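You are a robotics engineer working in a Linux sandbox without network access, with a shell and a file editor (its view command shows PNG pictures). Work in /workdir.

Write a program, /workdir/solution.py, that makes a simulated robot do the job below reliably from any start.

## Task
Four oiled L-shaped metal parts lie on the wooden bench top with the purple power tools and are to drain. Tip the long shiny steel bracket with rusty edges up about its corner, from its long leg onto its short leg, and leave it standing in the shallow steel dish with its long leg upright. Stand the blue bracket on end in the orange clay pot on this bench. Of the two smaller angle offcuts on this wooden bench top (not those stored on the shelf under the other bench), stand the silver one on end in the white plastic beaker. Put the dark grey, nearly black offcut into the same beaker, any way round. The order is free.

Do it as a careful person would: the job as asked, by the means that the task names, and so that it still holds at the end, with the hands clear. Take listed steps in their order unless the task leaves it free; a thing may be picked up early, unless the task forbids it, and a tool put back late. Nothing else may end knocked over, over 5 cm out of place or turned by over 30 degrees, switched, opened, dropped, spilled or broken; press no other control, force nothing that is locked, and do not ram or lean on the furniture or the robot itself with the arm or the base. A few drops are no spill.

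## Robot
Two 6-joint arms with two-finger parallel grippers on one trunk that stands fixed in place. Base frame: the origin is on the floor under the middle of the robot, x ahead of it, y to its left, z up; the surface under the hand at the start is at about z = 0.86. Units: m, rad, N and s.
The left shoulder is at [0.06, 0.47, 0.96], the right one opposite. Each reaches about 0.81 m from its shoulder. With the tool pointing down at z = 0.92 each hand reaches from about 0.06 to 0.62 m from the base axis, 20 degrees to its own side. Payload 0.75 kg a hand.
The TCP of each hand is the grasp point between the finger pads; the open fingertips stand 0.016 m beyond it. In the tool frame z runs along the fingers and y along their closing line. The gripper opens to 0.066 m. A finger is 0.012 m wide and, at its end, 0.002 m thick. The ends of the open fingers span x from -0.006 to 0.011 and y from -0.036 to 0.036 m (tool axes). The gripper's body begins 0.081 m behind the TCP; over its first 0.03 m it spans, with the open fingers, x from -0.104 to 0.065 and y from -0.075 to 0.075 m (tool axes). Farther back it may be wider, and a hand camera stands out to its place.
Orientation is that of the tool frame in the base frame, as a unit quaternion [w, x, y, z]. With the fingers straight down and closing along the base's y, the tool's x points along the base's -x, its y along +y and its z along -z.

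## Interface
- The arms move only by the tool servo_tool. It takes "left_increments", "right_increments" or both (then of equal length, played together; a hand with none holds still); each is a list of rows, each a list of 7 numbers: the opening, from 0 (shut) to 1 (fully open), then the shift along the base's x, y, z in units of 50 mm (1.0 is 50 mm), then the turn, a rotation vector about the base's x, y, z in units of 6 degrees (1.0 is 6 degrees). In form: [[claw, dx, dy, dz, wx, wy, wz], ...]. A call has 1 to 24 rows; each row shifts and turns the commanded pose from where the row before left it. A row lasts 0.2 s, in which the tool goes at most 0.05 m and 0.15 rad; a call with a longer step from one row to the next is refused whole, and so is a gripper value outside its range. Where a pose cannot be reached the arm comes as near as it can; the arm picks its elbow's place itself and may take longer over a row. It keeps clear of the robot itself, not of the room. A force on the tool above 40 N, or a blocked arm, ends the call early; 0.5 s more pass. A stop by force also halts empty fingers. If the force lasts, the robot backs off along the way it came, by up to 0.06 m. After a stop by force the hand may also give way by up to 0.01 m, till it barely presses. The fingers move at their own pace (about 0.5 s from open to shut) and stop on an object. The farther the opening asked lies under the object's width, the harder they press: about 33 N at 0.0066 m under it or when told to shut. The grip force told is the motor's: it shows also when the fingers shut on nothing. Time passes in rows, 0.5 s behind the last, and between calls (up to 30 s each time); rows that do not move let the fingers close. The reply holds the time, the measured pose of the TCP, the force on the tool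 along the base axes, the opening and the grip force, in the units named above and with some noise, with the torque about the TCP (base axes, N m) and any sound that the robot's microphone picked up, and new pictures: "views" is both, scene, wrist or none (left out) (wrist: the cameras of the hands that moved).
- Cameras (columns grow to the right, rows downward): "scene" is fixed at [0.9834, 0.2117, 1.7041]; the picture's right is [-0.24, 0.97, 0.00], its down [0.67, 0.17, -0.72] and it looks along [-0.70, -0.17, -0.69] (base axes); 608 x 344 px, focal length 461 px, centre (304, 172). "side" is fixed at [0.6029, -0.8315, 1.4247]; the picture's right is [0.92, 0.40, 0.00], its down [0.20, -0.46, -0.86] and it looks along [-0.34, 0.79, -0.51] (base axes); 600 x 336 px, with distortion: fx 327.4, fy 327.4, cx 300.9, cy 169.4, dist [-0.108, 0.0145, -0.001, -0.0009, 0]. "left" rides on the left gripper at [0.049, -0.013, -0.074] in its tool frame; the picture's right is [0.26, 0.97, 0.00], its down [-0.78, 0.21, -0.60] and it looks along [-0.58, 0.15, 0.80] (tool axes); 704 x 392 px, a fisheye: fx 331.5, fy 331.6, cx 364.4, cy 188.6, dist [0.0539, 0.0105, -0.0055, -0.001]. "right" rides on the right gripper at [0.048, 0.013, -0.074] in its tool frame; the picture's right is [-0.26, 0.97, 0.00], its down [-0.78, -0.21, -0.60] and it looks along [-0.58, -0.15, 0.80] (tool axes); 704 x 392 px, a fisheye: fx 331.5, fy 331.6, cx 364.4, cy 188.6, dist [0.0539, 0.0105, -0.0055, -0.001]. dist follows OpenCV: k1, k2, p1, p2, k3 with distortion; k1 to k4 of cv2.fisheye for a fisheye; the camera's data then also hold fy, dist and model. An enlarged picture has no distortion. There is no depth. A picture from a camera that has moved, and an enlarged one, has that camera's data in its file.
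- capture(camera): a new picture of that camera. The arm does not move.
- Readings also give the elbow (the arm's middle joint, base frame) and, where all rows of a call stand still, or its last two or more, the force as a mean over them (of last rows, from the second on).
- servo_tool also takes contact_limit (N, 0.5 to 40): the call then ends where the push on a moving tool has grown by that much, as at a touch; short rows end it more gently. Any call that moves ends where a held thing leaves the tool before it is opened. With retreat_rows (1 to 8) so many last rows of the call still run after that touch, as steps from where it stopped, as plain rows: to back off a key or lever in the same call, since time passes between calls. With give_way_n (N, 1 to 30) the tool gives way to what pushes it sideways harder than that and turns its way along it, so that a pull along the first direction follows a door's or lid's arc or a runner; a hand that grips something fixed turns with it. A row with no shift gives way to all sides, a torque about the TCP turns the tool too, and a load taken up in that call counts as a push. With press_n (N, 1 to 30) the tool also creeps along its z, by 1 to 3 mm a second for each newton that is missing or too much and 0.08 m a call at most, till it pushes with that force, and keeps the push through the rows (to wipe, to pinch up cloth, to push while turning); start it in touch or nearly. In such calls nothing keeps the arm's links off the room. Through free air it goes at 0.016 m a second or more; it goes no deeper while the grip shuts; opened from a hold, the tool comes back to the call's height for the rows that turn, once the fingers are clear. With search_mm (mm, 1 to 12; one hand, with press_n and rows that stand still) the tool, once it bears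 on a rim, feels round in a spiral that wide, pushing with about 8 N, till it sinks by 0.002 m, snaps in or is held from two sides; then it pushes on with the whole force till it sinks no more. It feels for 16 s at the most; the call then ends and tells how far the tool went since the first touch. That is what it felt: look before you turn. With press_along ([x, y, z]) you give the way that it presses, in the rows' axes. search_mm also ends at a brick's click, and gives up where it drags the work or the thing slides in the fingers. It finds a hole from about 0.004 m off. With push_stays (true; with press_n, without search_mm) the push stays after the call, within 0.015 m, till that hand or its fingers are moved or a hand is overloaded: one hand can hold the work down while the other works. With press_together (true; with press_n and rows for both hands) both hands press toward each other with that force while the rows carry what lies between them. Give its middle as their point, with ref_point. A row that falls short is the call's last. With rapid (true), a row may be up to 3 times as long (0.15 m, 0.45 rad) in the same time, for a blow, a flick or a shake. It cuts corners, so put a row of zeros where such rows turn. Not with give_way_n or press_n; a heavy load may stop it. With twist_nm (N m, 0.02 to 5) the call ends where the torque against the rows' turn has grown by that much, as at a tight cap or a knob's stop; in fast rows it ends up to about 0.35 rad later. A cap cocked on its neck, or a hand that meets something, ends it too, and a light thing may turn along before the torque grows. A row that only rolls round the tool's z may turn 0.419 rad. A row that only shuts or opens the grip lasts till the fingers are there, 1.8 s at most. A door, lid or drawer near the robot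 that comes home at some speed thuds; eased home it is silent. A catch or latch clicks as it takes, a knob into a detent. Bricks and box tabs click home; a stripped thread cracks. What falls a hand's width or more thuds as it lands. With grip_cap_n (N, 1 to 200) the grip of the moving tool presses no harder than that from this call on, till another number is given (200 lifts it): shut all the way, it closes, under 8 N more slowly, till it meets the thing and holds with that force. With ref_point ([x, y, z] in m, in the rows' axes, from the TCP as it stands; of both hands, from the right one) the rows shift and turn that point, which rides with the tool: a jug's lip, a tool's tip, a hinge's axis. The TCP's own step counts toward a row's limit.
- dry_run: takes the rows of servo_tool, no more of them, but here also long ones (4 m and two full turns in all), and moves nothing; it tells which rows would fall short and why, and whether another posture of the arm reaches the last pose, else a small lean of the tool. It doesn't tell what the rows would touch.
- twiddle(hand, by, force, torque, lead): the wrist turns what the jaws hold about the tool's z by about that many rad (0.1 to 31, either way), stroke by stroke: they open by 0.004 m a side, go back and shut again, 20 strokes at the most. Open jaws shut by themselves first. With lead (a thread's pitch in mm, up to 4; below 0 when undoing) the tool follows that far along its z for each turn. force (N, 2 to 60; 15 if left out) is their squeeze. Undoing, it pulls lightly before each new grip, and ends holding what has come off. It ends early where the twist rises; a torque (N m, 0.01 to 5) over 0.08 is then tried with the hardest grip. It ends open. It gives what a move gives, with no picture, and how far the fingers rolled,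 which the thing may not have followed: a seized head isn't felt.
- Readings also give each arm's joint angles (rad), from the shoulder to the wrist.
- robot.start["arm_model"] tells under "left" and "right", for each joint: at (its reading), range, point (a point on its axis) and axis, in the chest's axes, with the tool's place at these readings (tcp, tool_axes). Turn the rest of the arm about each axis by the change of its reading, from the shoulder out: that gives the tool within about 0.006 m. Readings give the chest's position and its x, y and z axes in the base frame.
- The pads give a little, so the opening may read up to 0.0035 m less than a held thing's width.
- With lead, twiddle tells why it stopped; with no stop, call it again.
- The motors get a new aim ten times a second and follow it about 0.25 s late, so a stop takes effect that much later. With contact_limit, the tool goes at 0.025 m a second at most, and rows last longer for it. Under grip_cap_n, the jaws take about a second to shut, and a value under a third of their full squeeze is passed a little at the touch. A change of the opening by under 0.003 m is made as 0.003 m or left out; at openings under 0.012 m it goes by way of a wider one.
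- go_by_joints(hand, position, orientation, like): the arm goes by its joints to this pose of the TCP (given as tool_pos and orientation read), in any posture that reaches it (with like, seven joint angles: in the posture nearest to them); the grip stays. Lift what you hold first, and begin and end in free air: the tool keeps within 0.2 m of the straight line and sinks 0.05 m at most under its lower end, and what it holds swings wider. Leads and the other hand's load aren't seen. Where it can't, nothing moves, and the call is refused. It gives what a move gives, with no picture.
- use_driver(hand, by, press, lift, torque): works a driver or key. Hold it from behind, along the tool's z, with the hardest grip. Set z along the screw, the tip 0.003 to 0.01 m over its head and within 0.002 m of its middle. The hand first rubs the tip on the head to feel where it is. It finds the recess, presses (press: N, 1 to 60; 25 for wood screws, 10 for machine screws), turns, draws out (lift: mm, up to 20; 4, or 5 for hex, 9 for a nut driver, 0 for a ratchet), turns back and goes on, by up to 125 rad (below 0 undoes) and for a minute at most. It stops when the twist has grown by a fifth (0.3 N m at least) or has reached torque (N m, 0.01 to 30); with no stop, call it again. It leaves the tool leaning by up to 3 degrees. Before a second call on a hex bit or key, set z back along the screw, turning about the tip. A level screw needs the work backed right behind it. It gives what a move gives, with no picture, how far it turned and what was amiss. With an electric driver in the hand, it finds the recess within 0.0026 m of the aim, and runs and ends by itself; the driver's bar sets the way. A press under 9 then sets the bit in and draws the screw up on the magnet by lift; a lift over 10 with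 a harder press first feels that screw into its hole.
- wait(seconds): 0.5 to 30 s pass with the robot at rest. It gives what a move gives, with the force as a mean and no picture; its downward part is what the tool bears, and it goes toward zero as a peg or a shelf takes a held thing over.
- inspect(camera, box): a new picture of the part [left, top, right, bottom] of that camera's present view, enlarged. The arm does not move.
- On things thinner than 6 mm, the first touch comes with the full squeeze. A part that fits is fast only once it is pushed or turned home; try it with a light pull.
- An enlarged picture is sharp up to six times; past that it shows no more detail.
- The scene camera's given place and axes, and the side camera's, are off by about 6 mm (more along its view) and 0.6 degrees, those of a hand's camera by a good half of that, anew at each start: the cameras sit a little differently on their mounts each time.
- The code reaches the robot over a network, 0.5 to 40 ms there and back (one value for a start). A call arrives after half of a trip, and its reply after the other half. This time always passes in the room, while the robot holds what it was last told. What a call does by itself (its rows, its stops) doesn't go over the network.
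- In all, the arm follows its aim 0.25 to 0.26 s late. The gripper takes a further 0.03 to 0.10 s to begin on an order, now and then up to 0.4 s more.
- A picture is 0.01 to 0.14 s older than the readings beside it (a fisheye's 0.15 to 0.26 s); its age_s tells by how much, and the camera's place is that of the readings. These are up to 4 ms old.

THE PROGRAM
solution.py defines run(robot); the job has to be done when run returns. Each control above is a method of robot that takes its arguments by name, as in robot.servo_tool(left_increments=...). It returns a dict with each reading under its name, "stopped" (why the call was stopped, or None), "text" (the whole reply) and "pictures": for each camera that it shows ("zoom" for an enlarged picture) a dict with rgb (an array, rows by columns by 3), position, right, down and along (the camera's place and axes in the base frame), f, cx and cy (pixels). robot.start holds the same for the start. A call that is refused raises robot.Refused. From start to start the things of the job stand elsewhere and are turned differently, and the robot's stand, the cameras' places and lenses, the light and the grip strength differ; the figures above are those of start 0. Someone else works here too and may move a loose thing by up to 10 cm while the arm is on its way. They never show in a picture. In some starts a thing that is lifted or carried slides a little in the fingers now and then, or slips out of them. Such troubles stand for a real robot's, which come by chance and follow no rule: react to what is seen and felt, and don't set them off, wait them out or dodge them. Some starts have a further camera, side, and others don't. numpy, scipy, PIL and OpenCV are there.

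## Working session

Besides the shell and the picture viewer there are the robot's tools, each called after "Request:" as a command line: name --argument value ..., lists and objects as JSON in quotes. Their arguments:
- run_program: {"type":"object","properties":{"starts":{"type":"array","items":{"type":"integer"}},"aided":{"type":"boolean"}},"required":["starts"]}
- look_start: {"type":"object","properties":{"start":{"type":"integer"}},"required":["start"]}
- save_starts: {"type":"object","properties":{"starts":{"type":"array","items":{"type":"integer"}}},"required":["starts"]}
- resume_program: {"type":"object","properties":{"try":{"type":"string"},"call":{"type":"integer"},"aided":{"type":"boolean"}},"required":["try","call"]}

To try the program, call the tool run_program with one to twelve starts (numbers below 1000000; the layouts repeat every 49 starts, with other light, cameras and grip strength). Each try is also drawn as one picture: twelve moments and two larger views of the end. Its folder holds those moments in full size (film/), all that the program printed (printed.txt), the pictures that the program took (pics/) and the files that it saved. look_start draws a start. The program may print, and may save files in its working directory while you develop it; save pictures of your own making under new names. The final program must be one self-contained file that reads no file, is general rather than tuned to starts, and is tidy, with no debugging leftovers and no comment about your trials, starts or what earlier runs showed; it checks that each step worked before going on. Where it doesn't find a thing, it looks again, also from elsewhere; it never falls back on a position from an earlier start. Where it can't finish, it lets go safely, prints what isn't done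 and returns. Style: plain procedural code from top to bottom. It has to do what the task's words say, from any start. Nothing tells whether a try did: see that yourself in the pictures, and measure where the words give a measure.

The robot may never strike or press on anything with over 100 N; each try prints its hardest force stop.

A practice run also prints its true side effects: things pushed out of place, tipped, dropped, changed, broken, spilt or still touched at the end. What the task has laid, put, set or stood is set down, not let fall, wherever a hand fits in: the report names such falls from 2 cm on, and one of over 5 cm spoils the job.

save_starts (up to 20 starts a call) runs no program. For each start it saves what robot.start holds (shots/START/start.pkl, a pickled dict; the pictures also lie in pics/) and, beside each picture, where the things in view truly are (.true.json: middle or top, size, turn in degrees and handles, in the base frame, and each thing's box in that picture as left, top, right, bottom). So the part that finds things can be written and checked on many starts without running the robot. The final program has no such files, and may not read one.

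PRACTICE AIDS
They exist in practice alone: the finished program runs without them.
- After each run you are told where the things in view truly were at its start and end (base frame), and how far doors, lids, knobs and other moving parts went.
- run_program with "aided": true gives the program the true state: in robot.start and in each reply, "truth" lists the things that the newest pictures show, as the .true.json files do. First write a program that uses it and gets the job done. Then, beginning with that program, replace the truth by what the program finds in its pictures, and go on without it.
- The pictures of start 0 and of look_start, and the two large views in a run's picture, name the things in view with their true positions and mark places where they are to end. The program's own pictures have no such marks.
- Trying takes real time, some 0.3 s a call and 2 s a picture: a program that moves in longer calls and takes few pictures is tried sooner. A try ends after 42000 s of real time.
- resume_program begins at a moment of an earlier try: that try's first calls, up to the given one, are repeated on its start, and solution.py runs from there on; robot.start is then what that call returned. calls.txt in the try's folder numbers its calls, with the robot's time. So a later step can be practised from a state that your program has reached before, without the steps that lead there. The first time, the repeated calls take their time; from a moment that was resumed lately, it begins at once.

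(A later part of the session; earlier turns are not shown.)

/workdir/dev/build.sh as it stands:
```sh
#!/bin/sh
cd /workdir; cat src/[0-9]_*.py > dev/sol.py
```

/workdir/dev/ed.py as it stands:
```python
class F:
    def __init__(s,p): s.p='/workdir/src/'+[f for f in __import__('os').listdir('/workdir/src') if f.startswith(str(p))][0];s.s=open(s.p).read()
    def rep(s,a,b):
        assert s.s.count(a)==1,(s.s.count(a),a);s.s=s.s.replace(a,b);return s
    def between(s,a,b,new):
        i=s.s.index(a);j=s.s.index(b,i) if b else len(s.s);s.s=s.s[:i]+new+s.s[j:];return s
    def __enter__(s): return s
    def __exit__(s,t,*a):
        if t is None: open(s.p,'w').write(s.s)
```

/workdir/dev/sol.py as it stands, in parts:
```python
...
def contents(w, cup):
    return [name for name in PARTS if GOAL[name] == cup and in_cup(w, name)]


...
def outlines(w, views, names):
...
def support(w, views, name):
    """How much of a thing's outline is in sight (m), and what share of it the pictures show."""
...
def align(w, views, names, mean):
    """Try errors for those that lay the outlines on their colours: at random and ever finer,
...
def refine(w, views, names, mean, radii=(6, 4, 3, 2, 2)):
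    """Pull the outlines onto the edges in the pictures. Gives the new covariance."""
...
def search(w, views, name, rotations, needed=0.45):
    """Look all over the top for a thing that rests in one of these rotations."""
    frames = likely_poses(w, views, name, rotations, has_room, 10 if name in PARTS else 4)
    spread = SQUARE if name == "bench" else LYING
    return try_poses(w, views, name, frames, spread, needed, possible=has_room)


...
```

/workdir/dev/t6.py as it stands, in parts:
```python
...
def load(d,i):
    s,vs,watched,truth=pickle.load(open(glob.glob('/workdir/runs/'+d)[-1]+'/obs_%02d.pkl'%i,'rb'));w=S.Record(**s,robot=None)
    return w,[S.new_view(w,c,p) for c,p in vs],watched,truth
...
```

View /tmp/a.png

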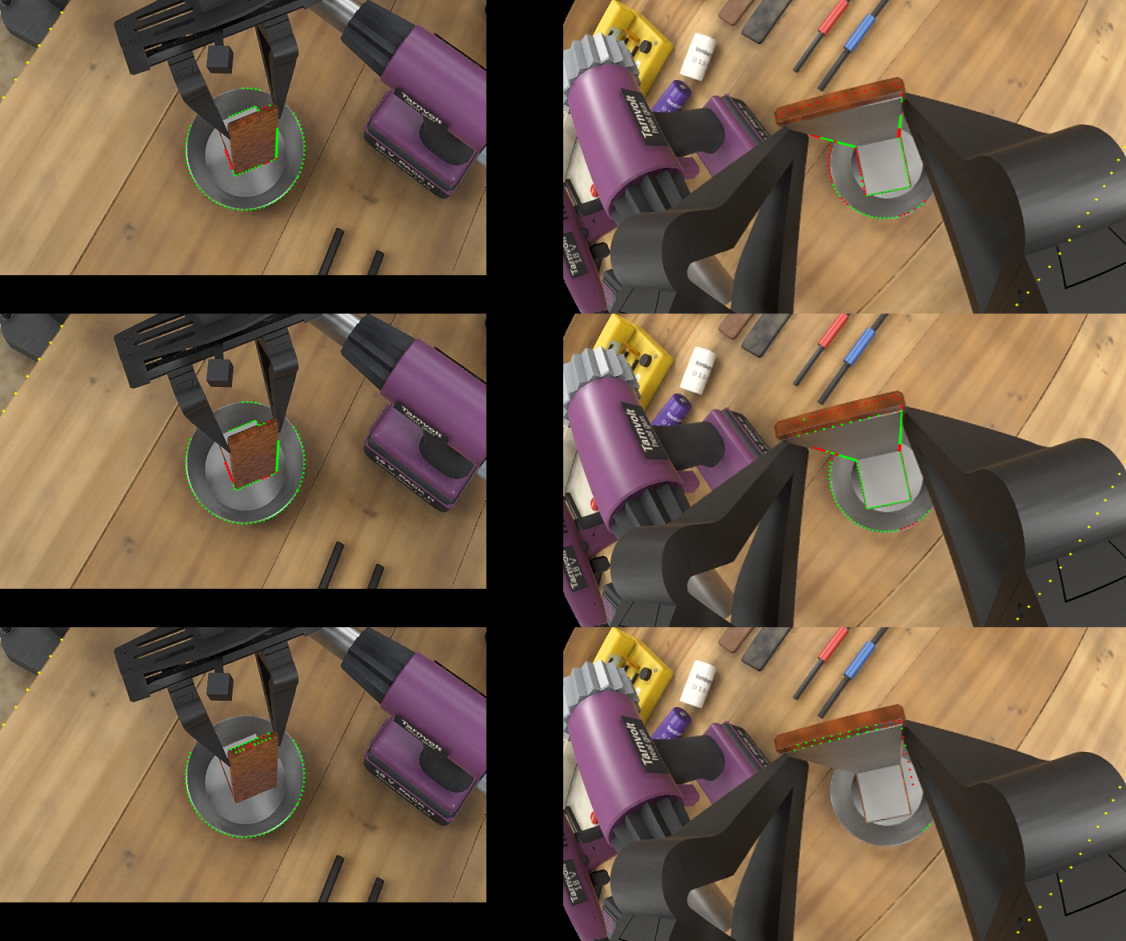

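```bash
cd /workdir/dev; export OMP_NUM_THREADS=1 OPENBLAS_NUM_THREADS=1; cp sol.py sol_old.py; python - <<'EOF'
from ed import F
with F(3) as f:
    f.rep('''def support(w, views, name):
    """How much of a thing's outline is in sight (m), and what share of it the pictures show."""
    seen = shown = 0.0
    for line in outlines(w, views, [name]):''','''def support(w, views, *names):
    """How much of the things' outline is in sight (m), and what share of it the pictures show."""
    seen = shown = 0.0
    for line in outlines(w, views, names):''')
    f.rep("return seen * (share - 0.35), share","return seen * (share - (0.2 if hand else 0.35)), share")
    f.between('''    """Fit the named things and the cameras to new pictures''','''    for name, thing in w.things.items():
        frame = twist''','''    """Fit the named things and the cameras to new pictures, and keep the result. A background
    of a thing's own colour can mislead the alignment, so the edges are also tried alone."""
    mean, fits = w.x.copy(), []
    for aligned in ([name for name in names if name not in contents(w, "beaker")], []):
        w.x = mean.copy()
        align(w, views, aligned, mean)
        cov = refine(w, views, names, mean)
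        seen, share = support(w, views, *names)
        fits.append((seen * (share - 0.35) + 0.03 * bool(aligned), w.x, cov))
    _, w.x, w.cov = max(fits, key=lambda fit: fit[0])
''')
EOF
sh build.sh; cat regress.py cmp.py cmp2.py
```

```text
# replay logged observations with a module: python regress.py module 'glob' filtername out
import sys,glob,os,importlib,pickle,numpy as np,re
S=importlib.import_module(sys.argv[1]);sys.modules['sol']=S
import devrun
res={}
for run in sorted(glob.glob('/workdir/runs/'+sys.argv[2]+'_start*')):
    for f in sorted(glob.glob(run+'/obs_*.pkl')):
        s,vs,wa,tr=pickle.load(open(f,'rb'))
        if not wa or (sys.argv[3]!='all' and sys.argv[3] not in wa): continue
        w=S.Record(**s,robot=None);V=[S.new_view(w,c,p) for c,p in vs];moved=[]
        if not hasattr(S,'_bp'): S._bp=S.better_pose
        def bp(w,views,name,watched):
            r=S._bp(w,views,name,watched)
            if r is not None: moved.append(name)
            return r
        S.better_pose=bp
        try: S.observe(w,V,wa)
        except S.Setback as e: moved.append('GONE')
        res[os.path.basename(run),int(f[-6:-4])]=dict(moved=moved,sup={n:S.support(w,V,n) for n in wa if n in w.things},err=devrun.errs(w,tr),state={n:'held' if w.things[n].hand else 'cup' if n in S.PARTS and S.in_cup(w,n) else 'free' for n in wa if n in w.things})
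pickle.dump(res,open(sys.argv[4],'wb'))
import pickle,sys,numpy as np,re
A,B=[pickle.load(open(f,'rb')) for f in sys.argv[1:3]];n=sys.argv[3]
for st in('free','held','cup'):
    ks=[k for k in A if A[k]['state'].get(n)==st and B[k]['state'].get(n)==st]
    for R in(A,B): print(st,len(ks),np.percentile([R[k]['sup'][n][1] for k in ks],[0,5,25,50,75]).round(2))
g=lambda r:(re.findall(n+r'\([^)]*\)',r['err']) or [''])[0]
for k in A:
    if A[k]['moved'] or B[k]['moved'] or n in B[k]['sup'] and B[k]['sup'][n][1]<.5: print(k,A[k]['state'].get(n),*[(R[k]['moved'],np.round(R[k]['sup'].get(n,0),2).tolist(),g(R[k])) for R in(A,B)])
import pickle,sys,numpy as np,re
A,B=[pickle.load(open(f,'rb')) for f in sys.argv[1:3]]
def e(r,n):
    m=re.search(n+r'\((\S+) (\S+) (\S+) t(\d+)/(\d+)',r['err']);b=re.search(r'beaker\((\S+) (\S+) (\S+)\)',r['err'])
    if not m or not b: return np.nan
    d=np.array(m.groups()[:3],float)-np.array(b.groups(),float);return np.linalg.norm(d[:2])+1.4*abs(int(m[4])-int(m[5]))
for n in('silver','dark'):
    ks=[k for k in A if A[k]['state'].get(n)=='cup']
    for R in(A,B): print(n,len(ks),'sup',np.percentile([R[k]['sup'][n][1] for k in ks],[0,5,25,50,75]).round(2),'top err',np.nanpercentile([e(R[k],n) for k in ks],[25,50,75,90,95,100]).round(1),'moved',sum(n in R[k]['moved'] for k in ks))
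    print([(k[0][4:],k[1],round(e(B[k],n)),round(B[k]['sup'][n][1],2)) for k in ks if e(B[k],n)>7])
```

```bash
cd /workdir/dev; export OMP_NUM_THREADS=1 OPENBLAS_NUM_THREADS=1; cat > cmp3.py <<'EOF'
import pickle,sys,numpy as np,re
A,B=[pickle.load(open(f,'rb')) for f in sys.argv[1:3]]
def parse(r):
    return {m[0]:(np.array(m[1:4],float),m[4]) for m in re.findall(r'(\w+)\((\S+) (\S+) ([-\d]+)([^)]*)\)',r['err'])}
def e(r,n):
    P=parse(r)
    if n not in P: return np.nan
    ref=[v[0] for k,v in P.items() if k in('pot','beaker','dish')]
    d=P[n][0]-(np.median(ref,0) if ref else 0)
    t=re.search(r't(\d+)/(\d+)',P[n][1]);return np.linalg.norm(d)+(abs(int(t[1])-int(t[2])) if t else 0)
for n in('steel','blue','silver','dark'):
  for st in('free','held','cup'):
    ks=[k for k in A if k in B and A[k]['state'].get(n)==st and B[k]['state'].get(n)==st]
    print(n,st,len(ks),*[('sup',np.percentile([R[k]['sup'][n][1] for k in ks],[0,5,50]).round(2).tolist(),'err',np.nanpercentile([e(R[k],n) for k in ks],[50,90,97,100]).round(1).tolist(),'mv',sum(n in R[k]['moved'] for k in ks)) for R in(A,B)],sep=' ')
for k in A:
    if k in B and A[k]['moved']!=B[k]['moved']: print(k,A[k]['state'],A[k]['moved'],B[k]['moved'],[[round(e(R[k],n),0) for n in A[k]['state'] if n not in('pot','dish','beaker')] for R in(A,B)])
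EOF
(timeout 570 python regress.py sol_old '019' all /tmp/A.pkl > /tmp/A.log 2>&1 &); nohup python regress.py sol '019' all /tmp/B.pkl > /tmp/B.log 2>&1; sleep 5; python cmp3.py /tmp/A.pkl /tmp/B.pkl | sed "s/'//g"
```

```text
steel free 39 (sup, [0.7, 0.72, 0.85], err, [1.4, 2.3, 3.1, 3.2], mv, 0) (sup, [0.7, 0.72, 0.85], err, [1.4, 2.3, 3.1, 3.2], mv, 0)
steel held 80 (sup, [0.54, 0.56, 0.79], err, [2.2, 5.9, 8.4, 138.3], mv, 3) (sup, [0.54, 0.56, 0.8], err, [2.2, 5.9, 8.1, 10.9], mv, 2)
steel cup 20 (sup, [0.57, 0.57, 0.69], err, [1.6, 3.3, 4.5, 6.1], mv, 0) (sup, [0.57, 0.57, 0.69], err, [1.6, 3.3, 4.5, 6.1], mv, 0)
blue free 62 (sup, [0.74, 0.83, 0.94], err, [1.4, 2.2, 2.4, 2.4], mv, 0) (sup, [0.79, 0.83, 0.94], err, [1.4, 2.0, 2.4, 2.4], mv, 0)
blue held 91 (sup, [0.58, 0.77, 0.94], err, [1.7, 3.2, 4.0, 5.4], mv, 1) (sup, [0.58, 0.77, 0.94], err, [1.7, 3.2, 4.0, 5.4], mv, 1)
blue cup 16 (sup, [0.49, 0.58, 0.77], err, [2.0, 4.2, 9.3, 13.3], mv, 0) (sup, [0.49, 0.58, 0.77], err, [2.0, 4.2, 9.3, 13.3], mv, 0)
silver free 47 (sup, [0.77, 0.84, 0.91], err, [1.0, 1.5, 2.1, 7.3], mv, 2) (sup, [0.77, 0.84, 0.91], err, [1.0, 1.5, 2.1, 7.3], mv, 2)
silver held 45 (sup, [0.65, 0.71, 0.87], err, [2.0, 4.2, 5.2, 5.3], mv, 0) (sup, [0.65, 0.71, 0.87], err, [2.0, 4.2, 5.2, 5.3], mv, 0)
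silver cup 27 (sup, [0.59, 0.62, 0.85], err, [1.4, 3.8, 4.3, 4.4], mv, 0) (sup, [0.62, 0.64, 0.86], err, [1.4, 3.6, 4.3, 4.4], mv, 0)
dark free 42 (sup, [0.8, 0.83, 0.91], err, [1.0, 1.4, 1.7, 2.2], mv, 0) (sup, [0.8, 0.83, 0.91], err, [1.0, 1.4, 1.7, 2.2], mv, 0)
dark held 45 (sup, [0.67, 0.69, 0.88], err, [2.2, 3.4, 4.1, 5.6], mv, 2) (sup, [0.54, 0.68, 0.88], err, [2.0, 3.4, 4.1, 5.6], mv, 1)
dark cup 29 (sup, [0.52, 0.58, 0.65], err, [2.0, 3.2, 3.4, 3.8], mv, 0) (sup, [0.52, 0.58, 0.67], err, [1.7, 3.2, 3.4, 3.8], mv, 0)
(019_start139, 63) {dark: held, beaker: free, silver: cup} [dark] [] [[np.float64(2.0), np.float64(1.0)], [np.float64(2.0), np.float64(1.0)]]
(019_start142, 11) {steel: held, dish: free} [steel] [] [[np.float64(138.0)], [np.float64(8.0)]]
```

```bash
cd /workdir; cat dev/opt.json; wc -l src/*; ls
```

```text
{"mode": "resume", "wrap": ["travel", "settle", "touch_down", "next_plan", "pick", "tip_up", "stand_in_cup", "lay_down", "let_go", "get_clear", "survey", "seek", "check_cup", "set_down_here"], "from": ["019_start146", 21], "do": "w.lost={};find_fallen(w,take_views(w,'left',np.array([.48,.05,.89]),.15),'blue');work(w)", "noside": 0}
  278 src/1_base.py
  130 src/2_world.py
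  543 src/3_sight.py
  406 src/4_plan.py
  446 src/5_move.py
  272 src/6_task.py
 2075 total
dev
pics
runs
shots
solution.py
src
start0
```

```bash
cd /workdir; cat src/1_base.py src/2_world.py
```

```text
"""Stand four L-shaped metal parts in a dish, a clay pot and a beaker.

The things are found by matching their shapes to the pictures. One Kalman filter holds their
poses together with the errors of the cameras and of the arms, so each look also calibrates
the arm that took it. Grips, placings and paths are chosen by reach and clearance, and each
step is checked by sight and by the finger readings before the next one begins.
"""
from contextlib import suppress
from types import SimpleNamespace as Record

import cv2
import numpy as np
from numpy.linalg import inv, norm
from scipy.sparse.csgraph import dijkstra
from scipy.spatial.distance import cdist
from scipy.spatial.transform import Rotation

DEG = np.pi / 180
UP = np.array([0.0, 0.0, 1.0])
BENCH_Z = 0.86

# ---------------------------------------------------------------- the things

# Leg A, leg B, width, thickness. A part's frame lies in the middle of its outer corner,
# with x along leg A, z along leg B and y along the corner.
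PARTS = {
    "steel": (0.160, 0.050, 0.040, 0.005),
    "blue": (0.110, 0.045, 0.040, 0.005),
    "silver": (0.030, 0.030, 0.160, 0.003),
    "dark": (0.030, 0.030, 0.160, 0.003),
}
BRACKETS, OFFCUTS = ("steel", "blue"), ("silver", "dark")
# Outer profile as (radius, height), wall thickness, and the height at which a part stands.
CUPS = {
    "dish": Record(profile=[(0.035, 0.0), (0.055, 0.031)], wall=0.002, seat=0.005),
    "pot": Record(profile=[(0.032, 0.0), (0.0455, 0.070), (0.0495, 0.071), (0.051, 0.0935)],
                  wall=0.006, seat=0.020),
    "beaker": Record(profile=[(0.050, 0.0), (0.0578, 0.1413)], wall=0.003, seat=0.005),
}
GOAL = {"steel": "dish", "blue": "pot", "silver": "beaker", "dark": "beaker"}
COLOUR = {"steel": "steel", "blue": "blue", "silver": "grey", "dark": "dark",
          "dish": "grey", "pot": "clay", "beaker": "grey", "bench": "purple"}
TWO_COLOURS = {"steel": ("grey", "clay"), "bench": ("purple", "pale")}
TITLE = {"steel": "the steel bracket", "blue": "the blue bracket", "silver": "the silver offcut",
         "dark": "the dark offcut", "dish": "the steel dish", "pot": "the clay pot",
         "beaker": "the beaker", "bench": "the bench with the purple tools"}

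# The bench's own outfit, which is located in the pictures by its purple tools. Each block is
# (middle, half size, turn in degrees, rounding), from the point under the drill's chuck.
BARRELS = [((0.100, -0.036, 0.176), (0.068, 0.024, 0.024), -20, 0.004),   # drill
           ((0.059, -0.209, 0.176), (0.044, 0.024, 0.024), -10, 0.004)]   # heat gun
BATTEN = ((0.000, 0.156, 0.020), (0.035, 0.130, 0.020), 0, 0.0)
OUTFIT = [BATTEN] + BARRELS + [
    ((0.000, 0.156, 0.050), (0.000, 0.120, 0.010), 0, 0.005),      # the batten's screws
    ((0.014, -0.005, 0.176), (0.018, 0.000, 0.000), -20, 0.020),   # chuck
    ((-0.040, 0.015, 0.176), (0.022, 0.000, 0.000), -20, 0.003),   # bit
    ((-0.049, -0.190, 0.176), (0.015, 0.005, 0.005), -10, 0.006),  # nozzle
    ((-0.008, -0.197, 0.176), (0.011, 0.011, 0.011), -10, 0.014),
    ((0.124, -0.221, 0.176), (0.008, 0.020, 0.020), -10, 0.013),   # back of the heat gun
    ((0.122, -0.044, 0.108), (0.012, 0.000, 0.040), -20, 0.018),   # handles
    ((0.065, -0.210, 0.108), (0.016, 0.000, 0.040), -10, 0.018),
    ((0.120, -0.043, 0.034), (0.044, 0.029, 0.030), -20, 0.004),   # feet
    ((0.065, -0.209, 0.034), (0.044, 0.029, 0.030), -10, 0.004),
    ((0.095, -0.561, 0.170), (0.080, 0.005, 0.012), 5, 0.026),     # glue gun
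    ((0.120, -0.560, 0.075), (0.045, 0.030, 0.075), 5, 0.004),
    ((0.000, 0.566, 0.018), (0.036, 0.056, 0.018), 0, 0.0),        # sponge
    ((-0.008, 0.756, 0.013), (0.043, 0.085, 0.013), 0, 0.0),       # trimmer guard
    ((0.240, 0.450, 0.030), (0.150, 0.330, 0.030), 0, 0.0),        # battery packs
]
FREE_TOP = ((-0.315, -0.58), (0.06, 0.66))   # the corners of the bare part of the top

# ---------------------------------------------------------------- the robot

HANDS = ("left", "right")
SHOULDER = {"left": np.array([0.06, 0.47, 0.96]), "right": np.array([0.06, -0.47, 0.96])}
SIGN = {"left": np.array([-1.0, 1, 1, -1, 1, -1]), "right": np.ones(6)}
UPPER_ARM, FOREARM, WRIST, ELBOW_SKEW = 0.30585, 0.300, 0.1998, 0.19595
JOINT_LOW = np.array([-2.00, -1.70, 0.55, -2.90, 0.22, -2.93])
JOINT_HIGH = np.array([2.00, 1.15, 2.90, 2.90, 2.10, 2.93])
STRETCHED = 0.9   # below this elbow angle, the joints' friction reads as a large force
FULL_OPENING = 0.066
HAND_CAMERA = np.array([0.049, 0.0, -0.074])
FINGERTIP = np.array([0.003, 0.0, 0.0165])
# Cross-sections of a finger: z, x from and to, y from and to (beyond half the opening).
FINGER = np.array([(0.0165, -0.0025, 0.0085, 0.0000, 0.0012),
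                   (-0.0420, -0.0235, 0.0295, 0.0045, 0.0250),
                   (-0.0750, -0.0200, 0.0240, 0.0060, 0.0260)])
GRIPPER = [
    ((-0.008, 0.0, -0.0865), (0.030, 0.076, 0.0125), 0, 0.0),     # rail
    ((0.044, 0.0, -0.080), (0.024, 0.028, 0.012), 0, 0.0),        # camera
    ((-0.071, 0.0, -0.118), (0.041, 0.023, 0.021), 0, 0.0),       # bracket opposite
    ((0.000, 0.0, -0.157), (0.032, 0.032, 0.058), 0, 0.0),        # motor and wrist
]
STAND = [
    ((-0.02, 0.0, 0.80), (0.18, 0.58, 0.035), 0, 0.0),
    ((-0.17, 0.0, 1.25), (0.0, 0.0, 0.45), 0, 0.035),
    ((0.06, 0.47, 0.88), (0.0, 0.0, 0.03), 0, 0.075),
    ((0.06, -0.47, 0.88), (0.0, 0.0, 0.03), 0, 0.075),
]


# ---------------------------------------------------------------- geometry

def pose(rotation=np.eye(3), position=(0.0, 0.0, 0.0)):
    """4x4 poses from rotations and positions; like most of what follows, it takes stacks."""
    rotation, position = np.asarray(rotation), np.asarray(position, float)
    out = np.zeros(np.broadcast_shapes(rotation.shape[:-2], position.shape[:-1]) + (4, 4))
    out[..., :3, :3], out[..., :3, 3], out[..., 3, 3] = rotation, position, 1
    return out


def turn(axis, angle):
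    angle = np.asarray(angle, float)
    j, k = (axis + 1) % 3, (axis + 2) % 3
    out = np.zeros(angle.shape + (3, 3))
    out[..., axis, axis] = 1
    out[..., j, j] = out[..., k, k] = np.cos(angle)
    out[..., k, j], out[..., j, k] = np.sin(angle), -np.sin(angle)
    return out


def rotation_of(vector):
    vector = np.asarray(vector, float)
    return Rotation.from_rotvec(vector.reshape(-1, 3)).as_matrix().reshape(vector.shape + (3,))


def vector_of(rotation):
    flat = rotation[..., :3, :3].reshape(-1, 3, 3)
    return Rotation.from_matrix(flat).as_rotvec().reshape(rotation.shape[:-2] + (3,))


def twist(six, about=np.zeros(3)):
    """The motion of a shift (first three numbers) and a turn about a point (last three)."""
    rotation = rotation_of(six[..., 3:])
    return pose(rotation, six[..., :3] + about - rotation @ about)


def apply(frame, points):
    points = np.asarray(points, float)
    if points.ndim == 1:
        return frame[..., :3, :3] @ points + frame[..., :3, 3]
    return points @ np.swapaxes(frame[..., :3, :3], -1, -2) + frame[..., None, :3, 3]


def raised(frame, height):
    return pose(position=np.multiply.outer(height, UP)) @ frame


def unit(vectors):
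    return vectors / (norm(vectors, axis=-1, keepdims=True) + 1e-12)


def ramp(value, zero, one):
    return np.clip((value - zero) / (one - zero), 0, 1)


def grid(*axes):
    return np.stack(np.meshgrid(*axes, indexing="ij"), -1).reshape(-1, len(axes))


def without(table, key):
    return {other: value for other, value in table.items() if other != key}


def tool_pose(point, heading, lean, anchor=FINGERTIP):
    """The tool with its anchor at a point, its camera facing the heading, leaning back."""
    rotation = turn(2, heading) @ turn(1, np.pi - np.asarray(lean))
    return pose(rotation, point - (rotation @ np.asarray(anchor)[..., None])[..., 0])


def forward(hand, joints):
    """The tool's pose and the elbow's place for joint angles."""
    q = joints * SIGN[hand]
    waist = turn(2, q[..., 0])
    elbow = SHOULDER[hand] + UPPER_ARM * (waist @ turn(1, q[..., 1] + ELBOW_SKEW))[..., 2]
    forearm = waist @ turn(1, q[..., 1] + q[..., 2])
    tool = forearm @ turn(2, q[..., 3]) @ turn(1, q[..., 4]) @ turn(2, q[..., 5])
    return pose(tool, elbow + FOREARM * forearm[..., 2] + WRIST * tool[..., 2]), elbow


def inverse(hand, tool):
    """Joint angles with the elbow up; out of reach, the elbow comes out straight."""
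    wrist = tool[..., :3, 3] - WRIST * tool[..., :3, 2] - SHOULDER[hand]
    waist = np.arctan2(wrist[..., 1], wrist[..., 0])
    cosine = ((wrist ** 2).sum(-1) - UPPER_ARM ** 2 - FOREARM ** 2) / (2 * UPPER_ARM * FOREARM)
    bend = np.arccos(np.clip(cosine, -1, 1))
    lift = (np.arctan2(norm(wrist[..., :2], axis=-1), wrist[..., 2])
            - np.arctan2(FOREARM * np.sin(bend), UPPER_ARM + FOREARM * np.cos(bend)))
    m = np.swapaxes(turn(2, waist) @ turn(1, lift + bend), -1, -2) @ tool[..., :3, :3]
    return SIGN[hand] * np.stack([
        waist, lift - ELBOW_SKEW, bend + ELBOW_SKEW, np.arctan2(m[..., 1, 2], m[..., 0, 2]),
        np.arccos(np.clip(m[..., 2, 2], -1, 1)), np.arctan2(m[..., 2, 1], -m[..., 2, 0])], -1)


# ---------------------------------------------------------------- solids

def blocks(table, frame=np.eye(4)):
    """Rounded boxes as (pose, half size, rounding)."""
    return [(frame @ pose(turn(2, yaw * DEG), middle), np.array(half), rounding)
            for middle, half, yaw, rounding in table]


def part_blocks(name, frame=np.eye(4)):
    a, b, width, t = PARTS[name]
    return blocks([((a / 2, 0, t / 2), (a / 2, width / 2, t / 2), 0, 0.0),
                   ((t / 2, 0, b / 2), (t / 2, width / 2, b / 2), 0, 0.0)], frame)


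def block_points(solids, step):
    """Points that fill the cores of rounded boxes."""
    return np.vstack([apply(frame, grid(*[np.linspace(-h, h, int(np.ceil(2 * h / step)) + 1)
                                          for h in half])) for frame, half, _ in solids])


def middle_of(name):
    return np.array([PARTS[name][0] / 2, 0, PARTS[name][1] / 2]) if name in PARTS else np.zeros(3)


def finger_section(z):
    return np.stack([np.interp(-z, -FINGER[:, 0], FINGER[:, k]) for k in range(1, 5)], -1)


def arm_blocks(hand, tool, elbow, opening):
    solids = blocks(GRIPPER, tool)
    for z in np.arange(0.0115, -0.075, -0.01):
        x0, x1, y0, y1 = finger_section(z - 0.002)
        solids += blocks([(((x0 + x1) / 2, side * (opening + y0 + y1) / 2, z),
                           ((x1 - x0) / 2, (y1 - y0) / 2, 0.005), 0, 0.0) for side in (-1, 1)], tool)
    for start, end in ((SHOULDER[hand], elbow), (elbow, apply(tool, (0, 0, -WRIST)))):
        along = unit(end - start)
        across = unit(np.cross(along, (0.01, 1, 0)))
        frame = pose(np.array([along, across, np.cross(along, across)]).T, (start + end) / 2)
        solids.append((frame, np.array([norm(end - start) / 2, 0, 0]), 0.04))
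    return solids


def block_distance(solids, points):
    best = np.full(points.shape[:-1], 1.0)
    for frame, half, rounding in solids:
        d = np.abs((points - frame[:3, 3]) @ frame[:3, :3]) - half
        out = np.maximum(d, 0)
        inside = np.minimum(np.maximum(np.maximum(d[..., 0], d[..., 1]), d[..., 2]), 0)
        best = np.minimum(best, np.sqrt(np.einsum("...i,...i", out, out)) + inside - rounding)
    return best


def wall_distance(name, frame, points):
    cup, local = CUPS[name], (points - frame[:3, 3]) @ frame[:3, :3]
    foot, rim = np.array(cup.profile[0]), np.array(cup.profile[-1])
    offset = np.stack([np.hypot(local[..., 0], local[..., 1]) + cup.wall / 2, local[..., 2]], -1) - foot
    share = np.clip(offset @ (rim - foot) / ((rim - foot) ** 2).sum(), 0, 1)
    return norm(offset - share[..., None] * (rim - foot), axis=-1) - cup.wall / 2


def behind_blocks(solids, eye, points, margin):
    """Which points are hidden from the eye by the boxes, grown by a margin."""
    back = inv(np.array([frame for frame, _, _ in solids]))[:, :3]
    half = np.array([half + rounding + margin for _, half, rounding in solids])[..., None]
    start = back[..., :3] @ points.T + back[..., 3:]
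    ray = back[..., :3] @ (eye - points).T + 1e-12
    middle, reach = -start / ray, half / np.abs(ray)
    enter, leave = (middle - reach).max(1), (middle + reach).min(1)
    return ((enter < leave) & (leave > 0) & (enter < 0.9)).any(0)


def behind_wall(name, eye, points):
    """Which points are hidden by a cup's wall; all is given in the cup's frame."""
    (r0, _), (r1, height) = CUPS[name].profile[0], CUPS[name].profile[-1]
    ray, slope = eye - points, (r1 - r0) / height
    radius = r0 - 0.001 + slope * points[:, 2]
    a = (ray[:, :2] ** 2).sum(1) - (slope * ray[:, 2]) ** 2
    b = (points[:, :2] * ray[:, :2]).sum(1) - radius * slope * ray[:, 2]
    square = b * b - a * ((points[:, :2] ** 2).sum(1) - radius ** 2)
    t = (np.outer([-1, 1], np.sqrt(np.maximum(square, 0))) - b) / a
    z = points[:, 2] + t * ray[:, 2]
    return ((square > 0) & (t * norm(ray, axis=1) > 0.004) & (t < 1) & (z > 0) & (z < height)).any(0)


# ---------------------------------------------------------------- what is known

# Each unknown is six numbers: joint errors, or a shift and a turn, with these spreads.
ARM_SPREAD = {
    " joints": [0.6 * DEG] * 3 + [2.5 * DEG] * 3,
    " base": [0.005] * 3 + [0.1 * DEG] * 3,
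    " drift": [0.002] * 3 + [0.35 * DEG] * 3,
    "": [0.005] * 3 + [0.35 * DEG] * 3,   # the camera on its mount
}
SPREAD = {**{camera: [0.007] * 3 + [0.6 * DEG] * 3 for camera in ("scene", "side")},
          **{hand + kind: spread for hand in HANDS for kind, spread in ARM_SPREAD.items()},
          **{name: [0.0] * 6 for name in COLOUR}}
SLOT = {name: slice(6 * k, 6 * k + 6) for k, name in enumerate(SPREAD)}
LYING = [0.012, 0.012, 0.0003, 0.2 * DEG, 0.2 * DEG, 8 * DEG]
SQUARE = [0.015, 0.015, 0.0003, 0.05 * DEG, 0.05 * DEG, 1 * DEG]
NUDGED = [0.002, 0.002, 0.0, 0.0, 0.0, DEG]
LOOSE = [0.006, 0.006, 0.004, 5 * DEG, 5 * DEG, 5 * DEG]
ASKEW = [0.008, 0.008, 0.004, 8 * DEG, 8 * DEG, 6 * DEG]
STOOD = [0.004, 0.004, 0.002, 4 * DEG, 4 * DEG, 4 * DEG]
GRIPPED = [0.003, 0.0005, 0.003, DEG, 4 * DEG, DEG]
SLIPPED = [0.007, 0.001, 0.007, 1.5 * DEG, 6 * DEG, 1.5 * DEG]


def new_world(robot):
    spread = np.concatenate(list(SPREAD.values()))
    w = Record(robot=robot, reply=robot.start, x=np.zeros(len(spread)), cov=np.diag(spread ** 2),
               things={}, lost={}, unchecked=[], arms={}, fixed={}, moving=HANDS[0],
               random=np.random.default_rng(0))
    for hand in HANDS:
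        w.arms[hand] = Record(aim=read_joints(w, hand), slack=np.zeros(6), push=np.zeros(6),
                              opening=FULL_OPENING, holding=0.0, sighted=False, goal=None,
                              failed=[])
    for camera in ("scene", "side"):
        if camera in robot.start["pictures"]:
            w.fixed[camera] = robot.start["pictures"][camera]
    return w


def read_joints(w, hand):
    return inverse(hand, read_tool(w, hand))


def read_tool(w, hand):
    rotation = Rotation.from_quat(np.roll(w.reply[hand + "_orientation"], -1)).as_matrix()
    return pose(rotation, w.reply[hand + "_tool_pos"])


def tool_at(w, hand, joints=None, x=None):
    """Where the tool truly is at these joint readings (by default, the present ones)."""
    joints = read_joints(w, hand) if joints is None else joints
    x = w.x if x is None else x
    return (twist(x[..., SLOT[hand + " base"]], SHOULDER[hand])
            @ forward(hand, joints + x[..., SLOT[hand + " joints"]])[0]
            @ twist(x[..., SLOT[hand + " drift"]]))


def joints_for(w, hand, tool):
    """The joint readings at which the tool truly has this pose."""
    base, drift = twist(w.x[SLOT[hand + " base"]], SHOULDER[hand]), twist(w.x[SLOT[hand + " drift"]])
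    return inverse(hand, inv(base) @ tool @ inv(drift)) - w.x[SLOT[hand + " joints"]]


def set_thing(w, name, frame, spread, hand=None):
    """Note a thing's pose in the room, or in the tool's frame of the hand that holds it."""
    about = FINGERTIP if hand else apply(frame, middle_of(name))
    w.things[name] = Record(frame=frame, about=about, hand=hand)
    w.x[SLOT[name]] = w.cov[SLOT[name]] = w.cov[:, SLOT[name]] = 0
    loosen(w, name, spread)


def loosen(w, name, spread):
    w.cov[SLOT[name], SLOT[name]] += np.diag(np.square(spread))


def where(w, name, x=None):
    x = w.x if x is None else x
    if name in HANDS:
        return tool_at(w, name, x=x)
    thing = w.things[name]
    frame = twist(x[..., SLOT[name]], thing.about) @ thing.frame
    return tool_at(w, thing.hand, x=x) @ frame if thing.hand else frame


def load_of(w, hand):
    return next((name for name, thing in w.things.items() if thing.hand == hand), None)


def grip_on(w, name):
    """The tool's pose in the frame of the part that it holds."""
    return inv(where(w, name)) @ where(w, w.things[name].hand)


def fade_drift(w, hand, travel):
    """The part of an arm's error that depends on its posture is forgotten as it moves."""
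    slot, keep = SLOT[hand + " drift"], np.exp(-travel / 0.5)
    w.x[slot] *= keep
    w.cov[slot] *= keep
    w.cov[:, slot] *= keep
    loosen(w, hand + " drift", np.array(SPREAD[hand + " drift"]) * np.sqrt(1 - keep ** 2))


def arm_solids(w, hand):
    return arm_blocks(hand, where(w, hand), forward(hand, read_joints(w, hand))[1],
                      w.reply[hand + "_width"])


def long_axis(name, frame):
    return frame[..., :3, 0 if name in BRACKETS else 1]


def height_of(name, frame):
    """How far a part's lowest point is above the top."""
    return apply(frame, block_points(part_blocks(name), 1))[:, 2].min() - BENCH_Z


def in_cup(w, name):
    """Whether a part stands free with its lower end down in its cup."""
    if name not in w.things or GOAL[name] not in w.things or w.things[name].hand:
        return False
    frame, cup = inv(where(w, GOAL[name])) @ where(w, name), CUPS[GOAL[name]]
    points = apply(frame, PART_POINTS[name])
    low = points[points[:, 2] < points[:, 2].min() + 0.012].mean(0)
    return (abs(long_axis(name, frame)[2]) > np.cos((10 if name == "steel" else 35) * DEG)
            and norm(low[:2]) < cup.profile[0][0] and low[2] < cup.seat + 0.025)


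def contents(w, cup):
    return [name for name in PARTS if GOAL[name] == cup and in_cup(w, name)]
```

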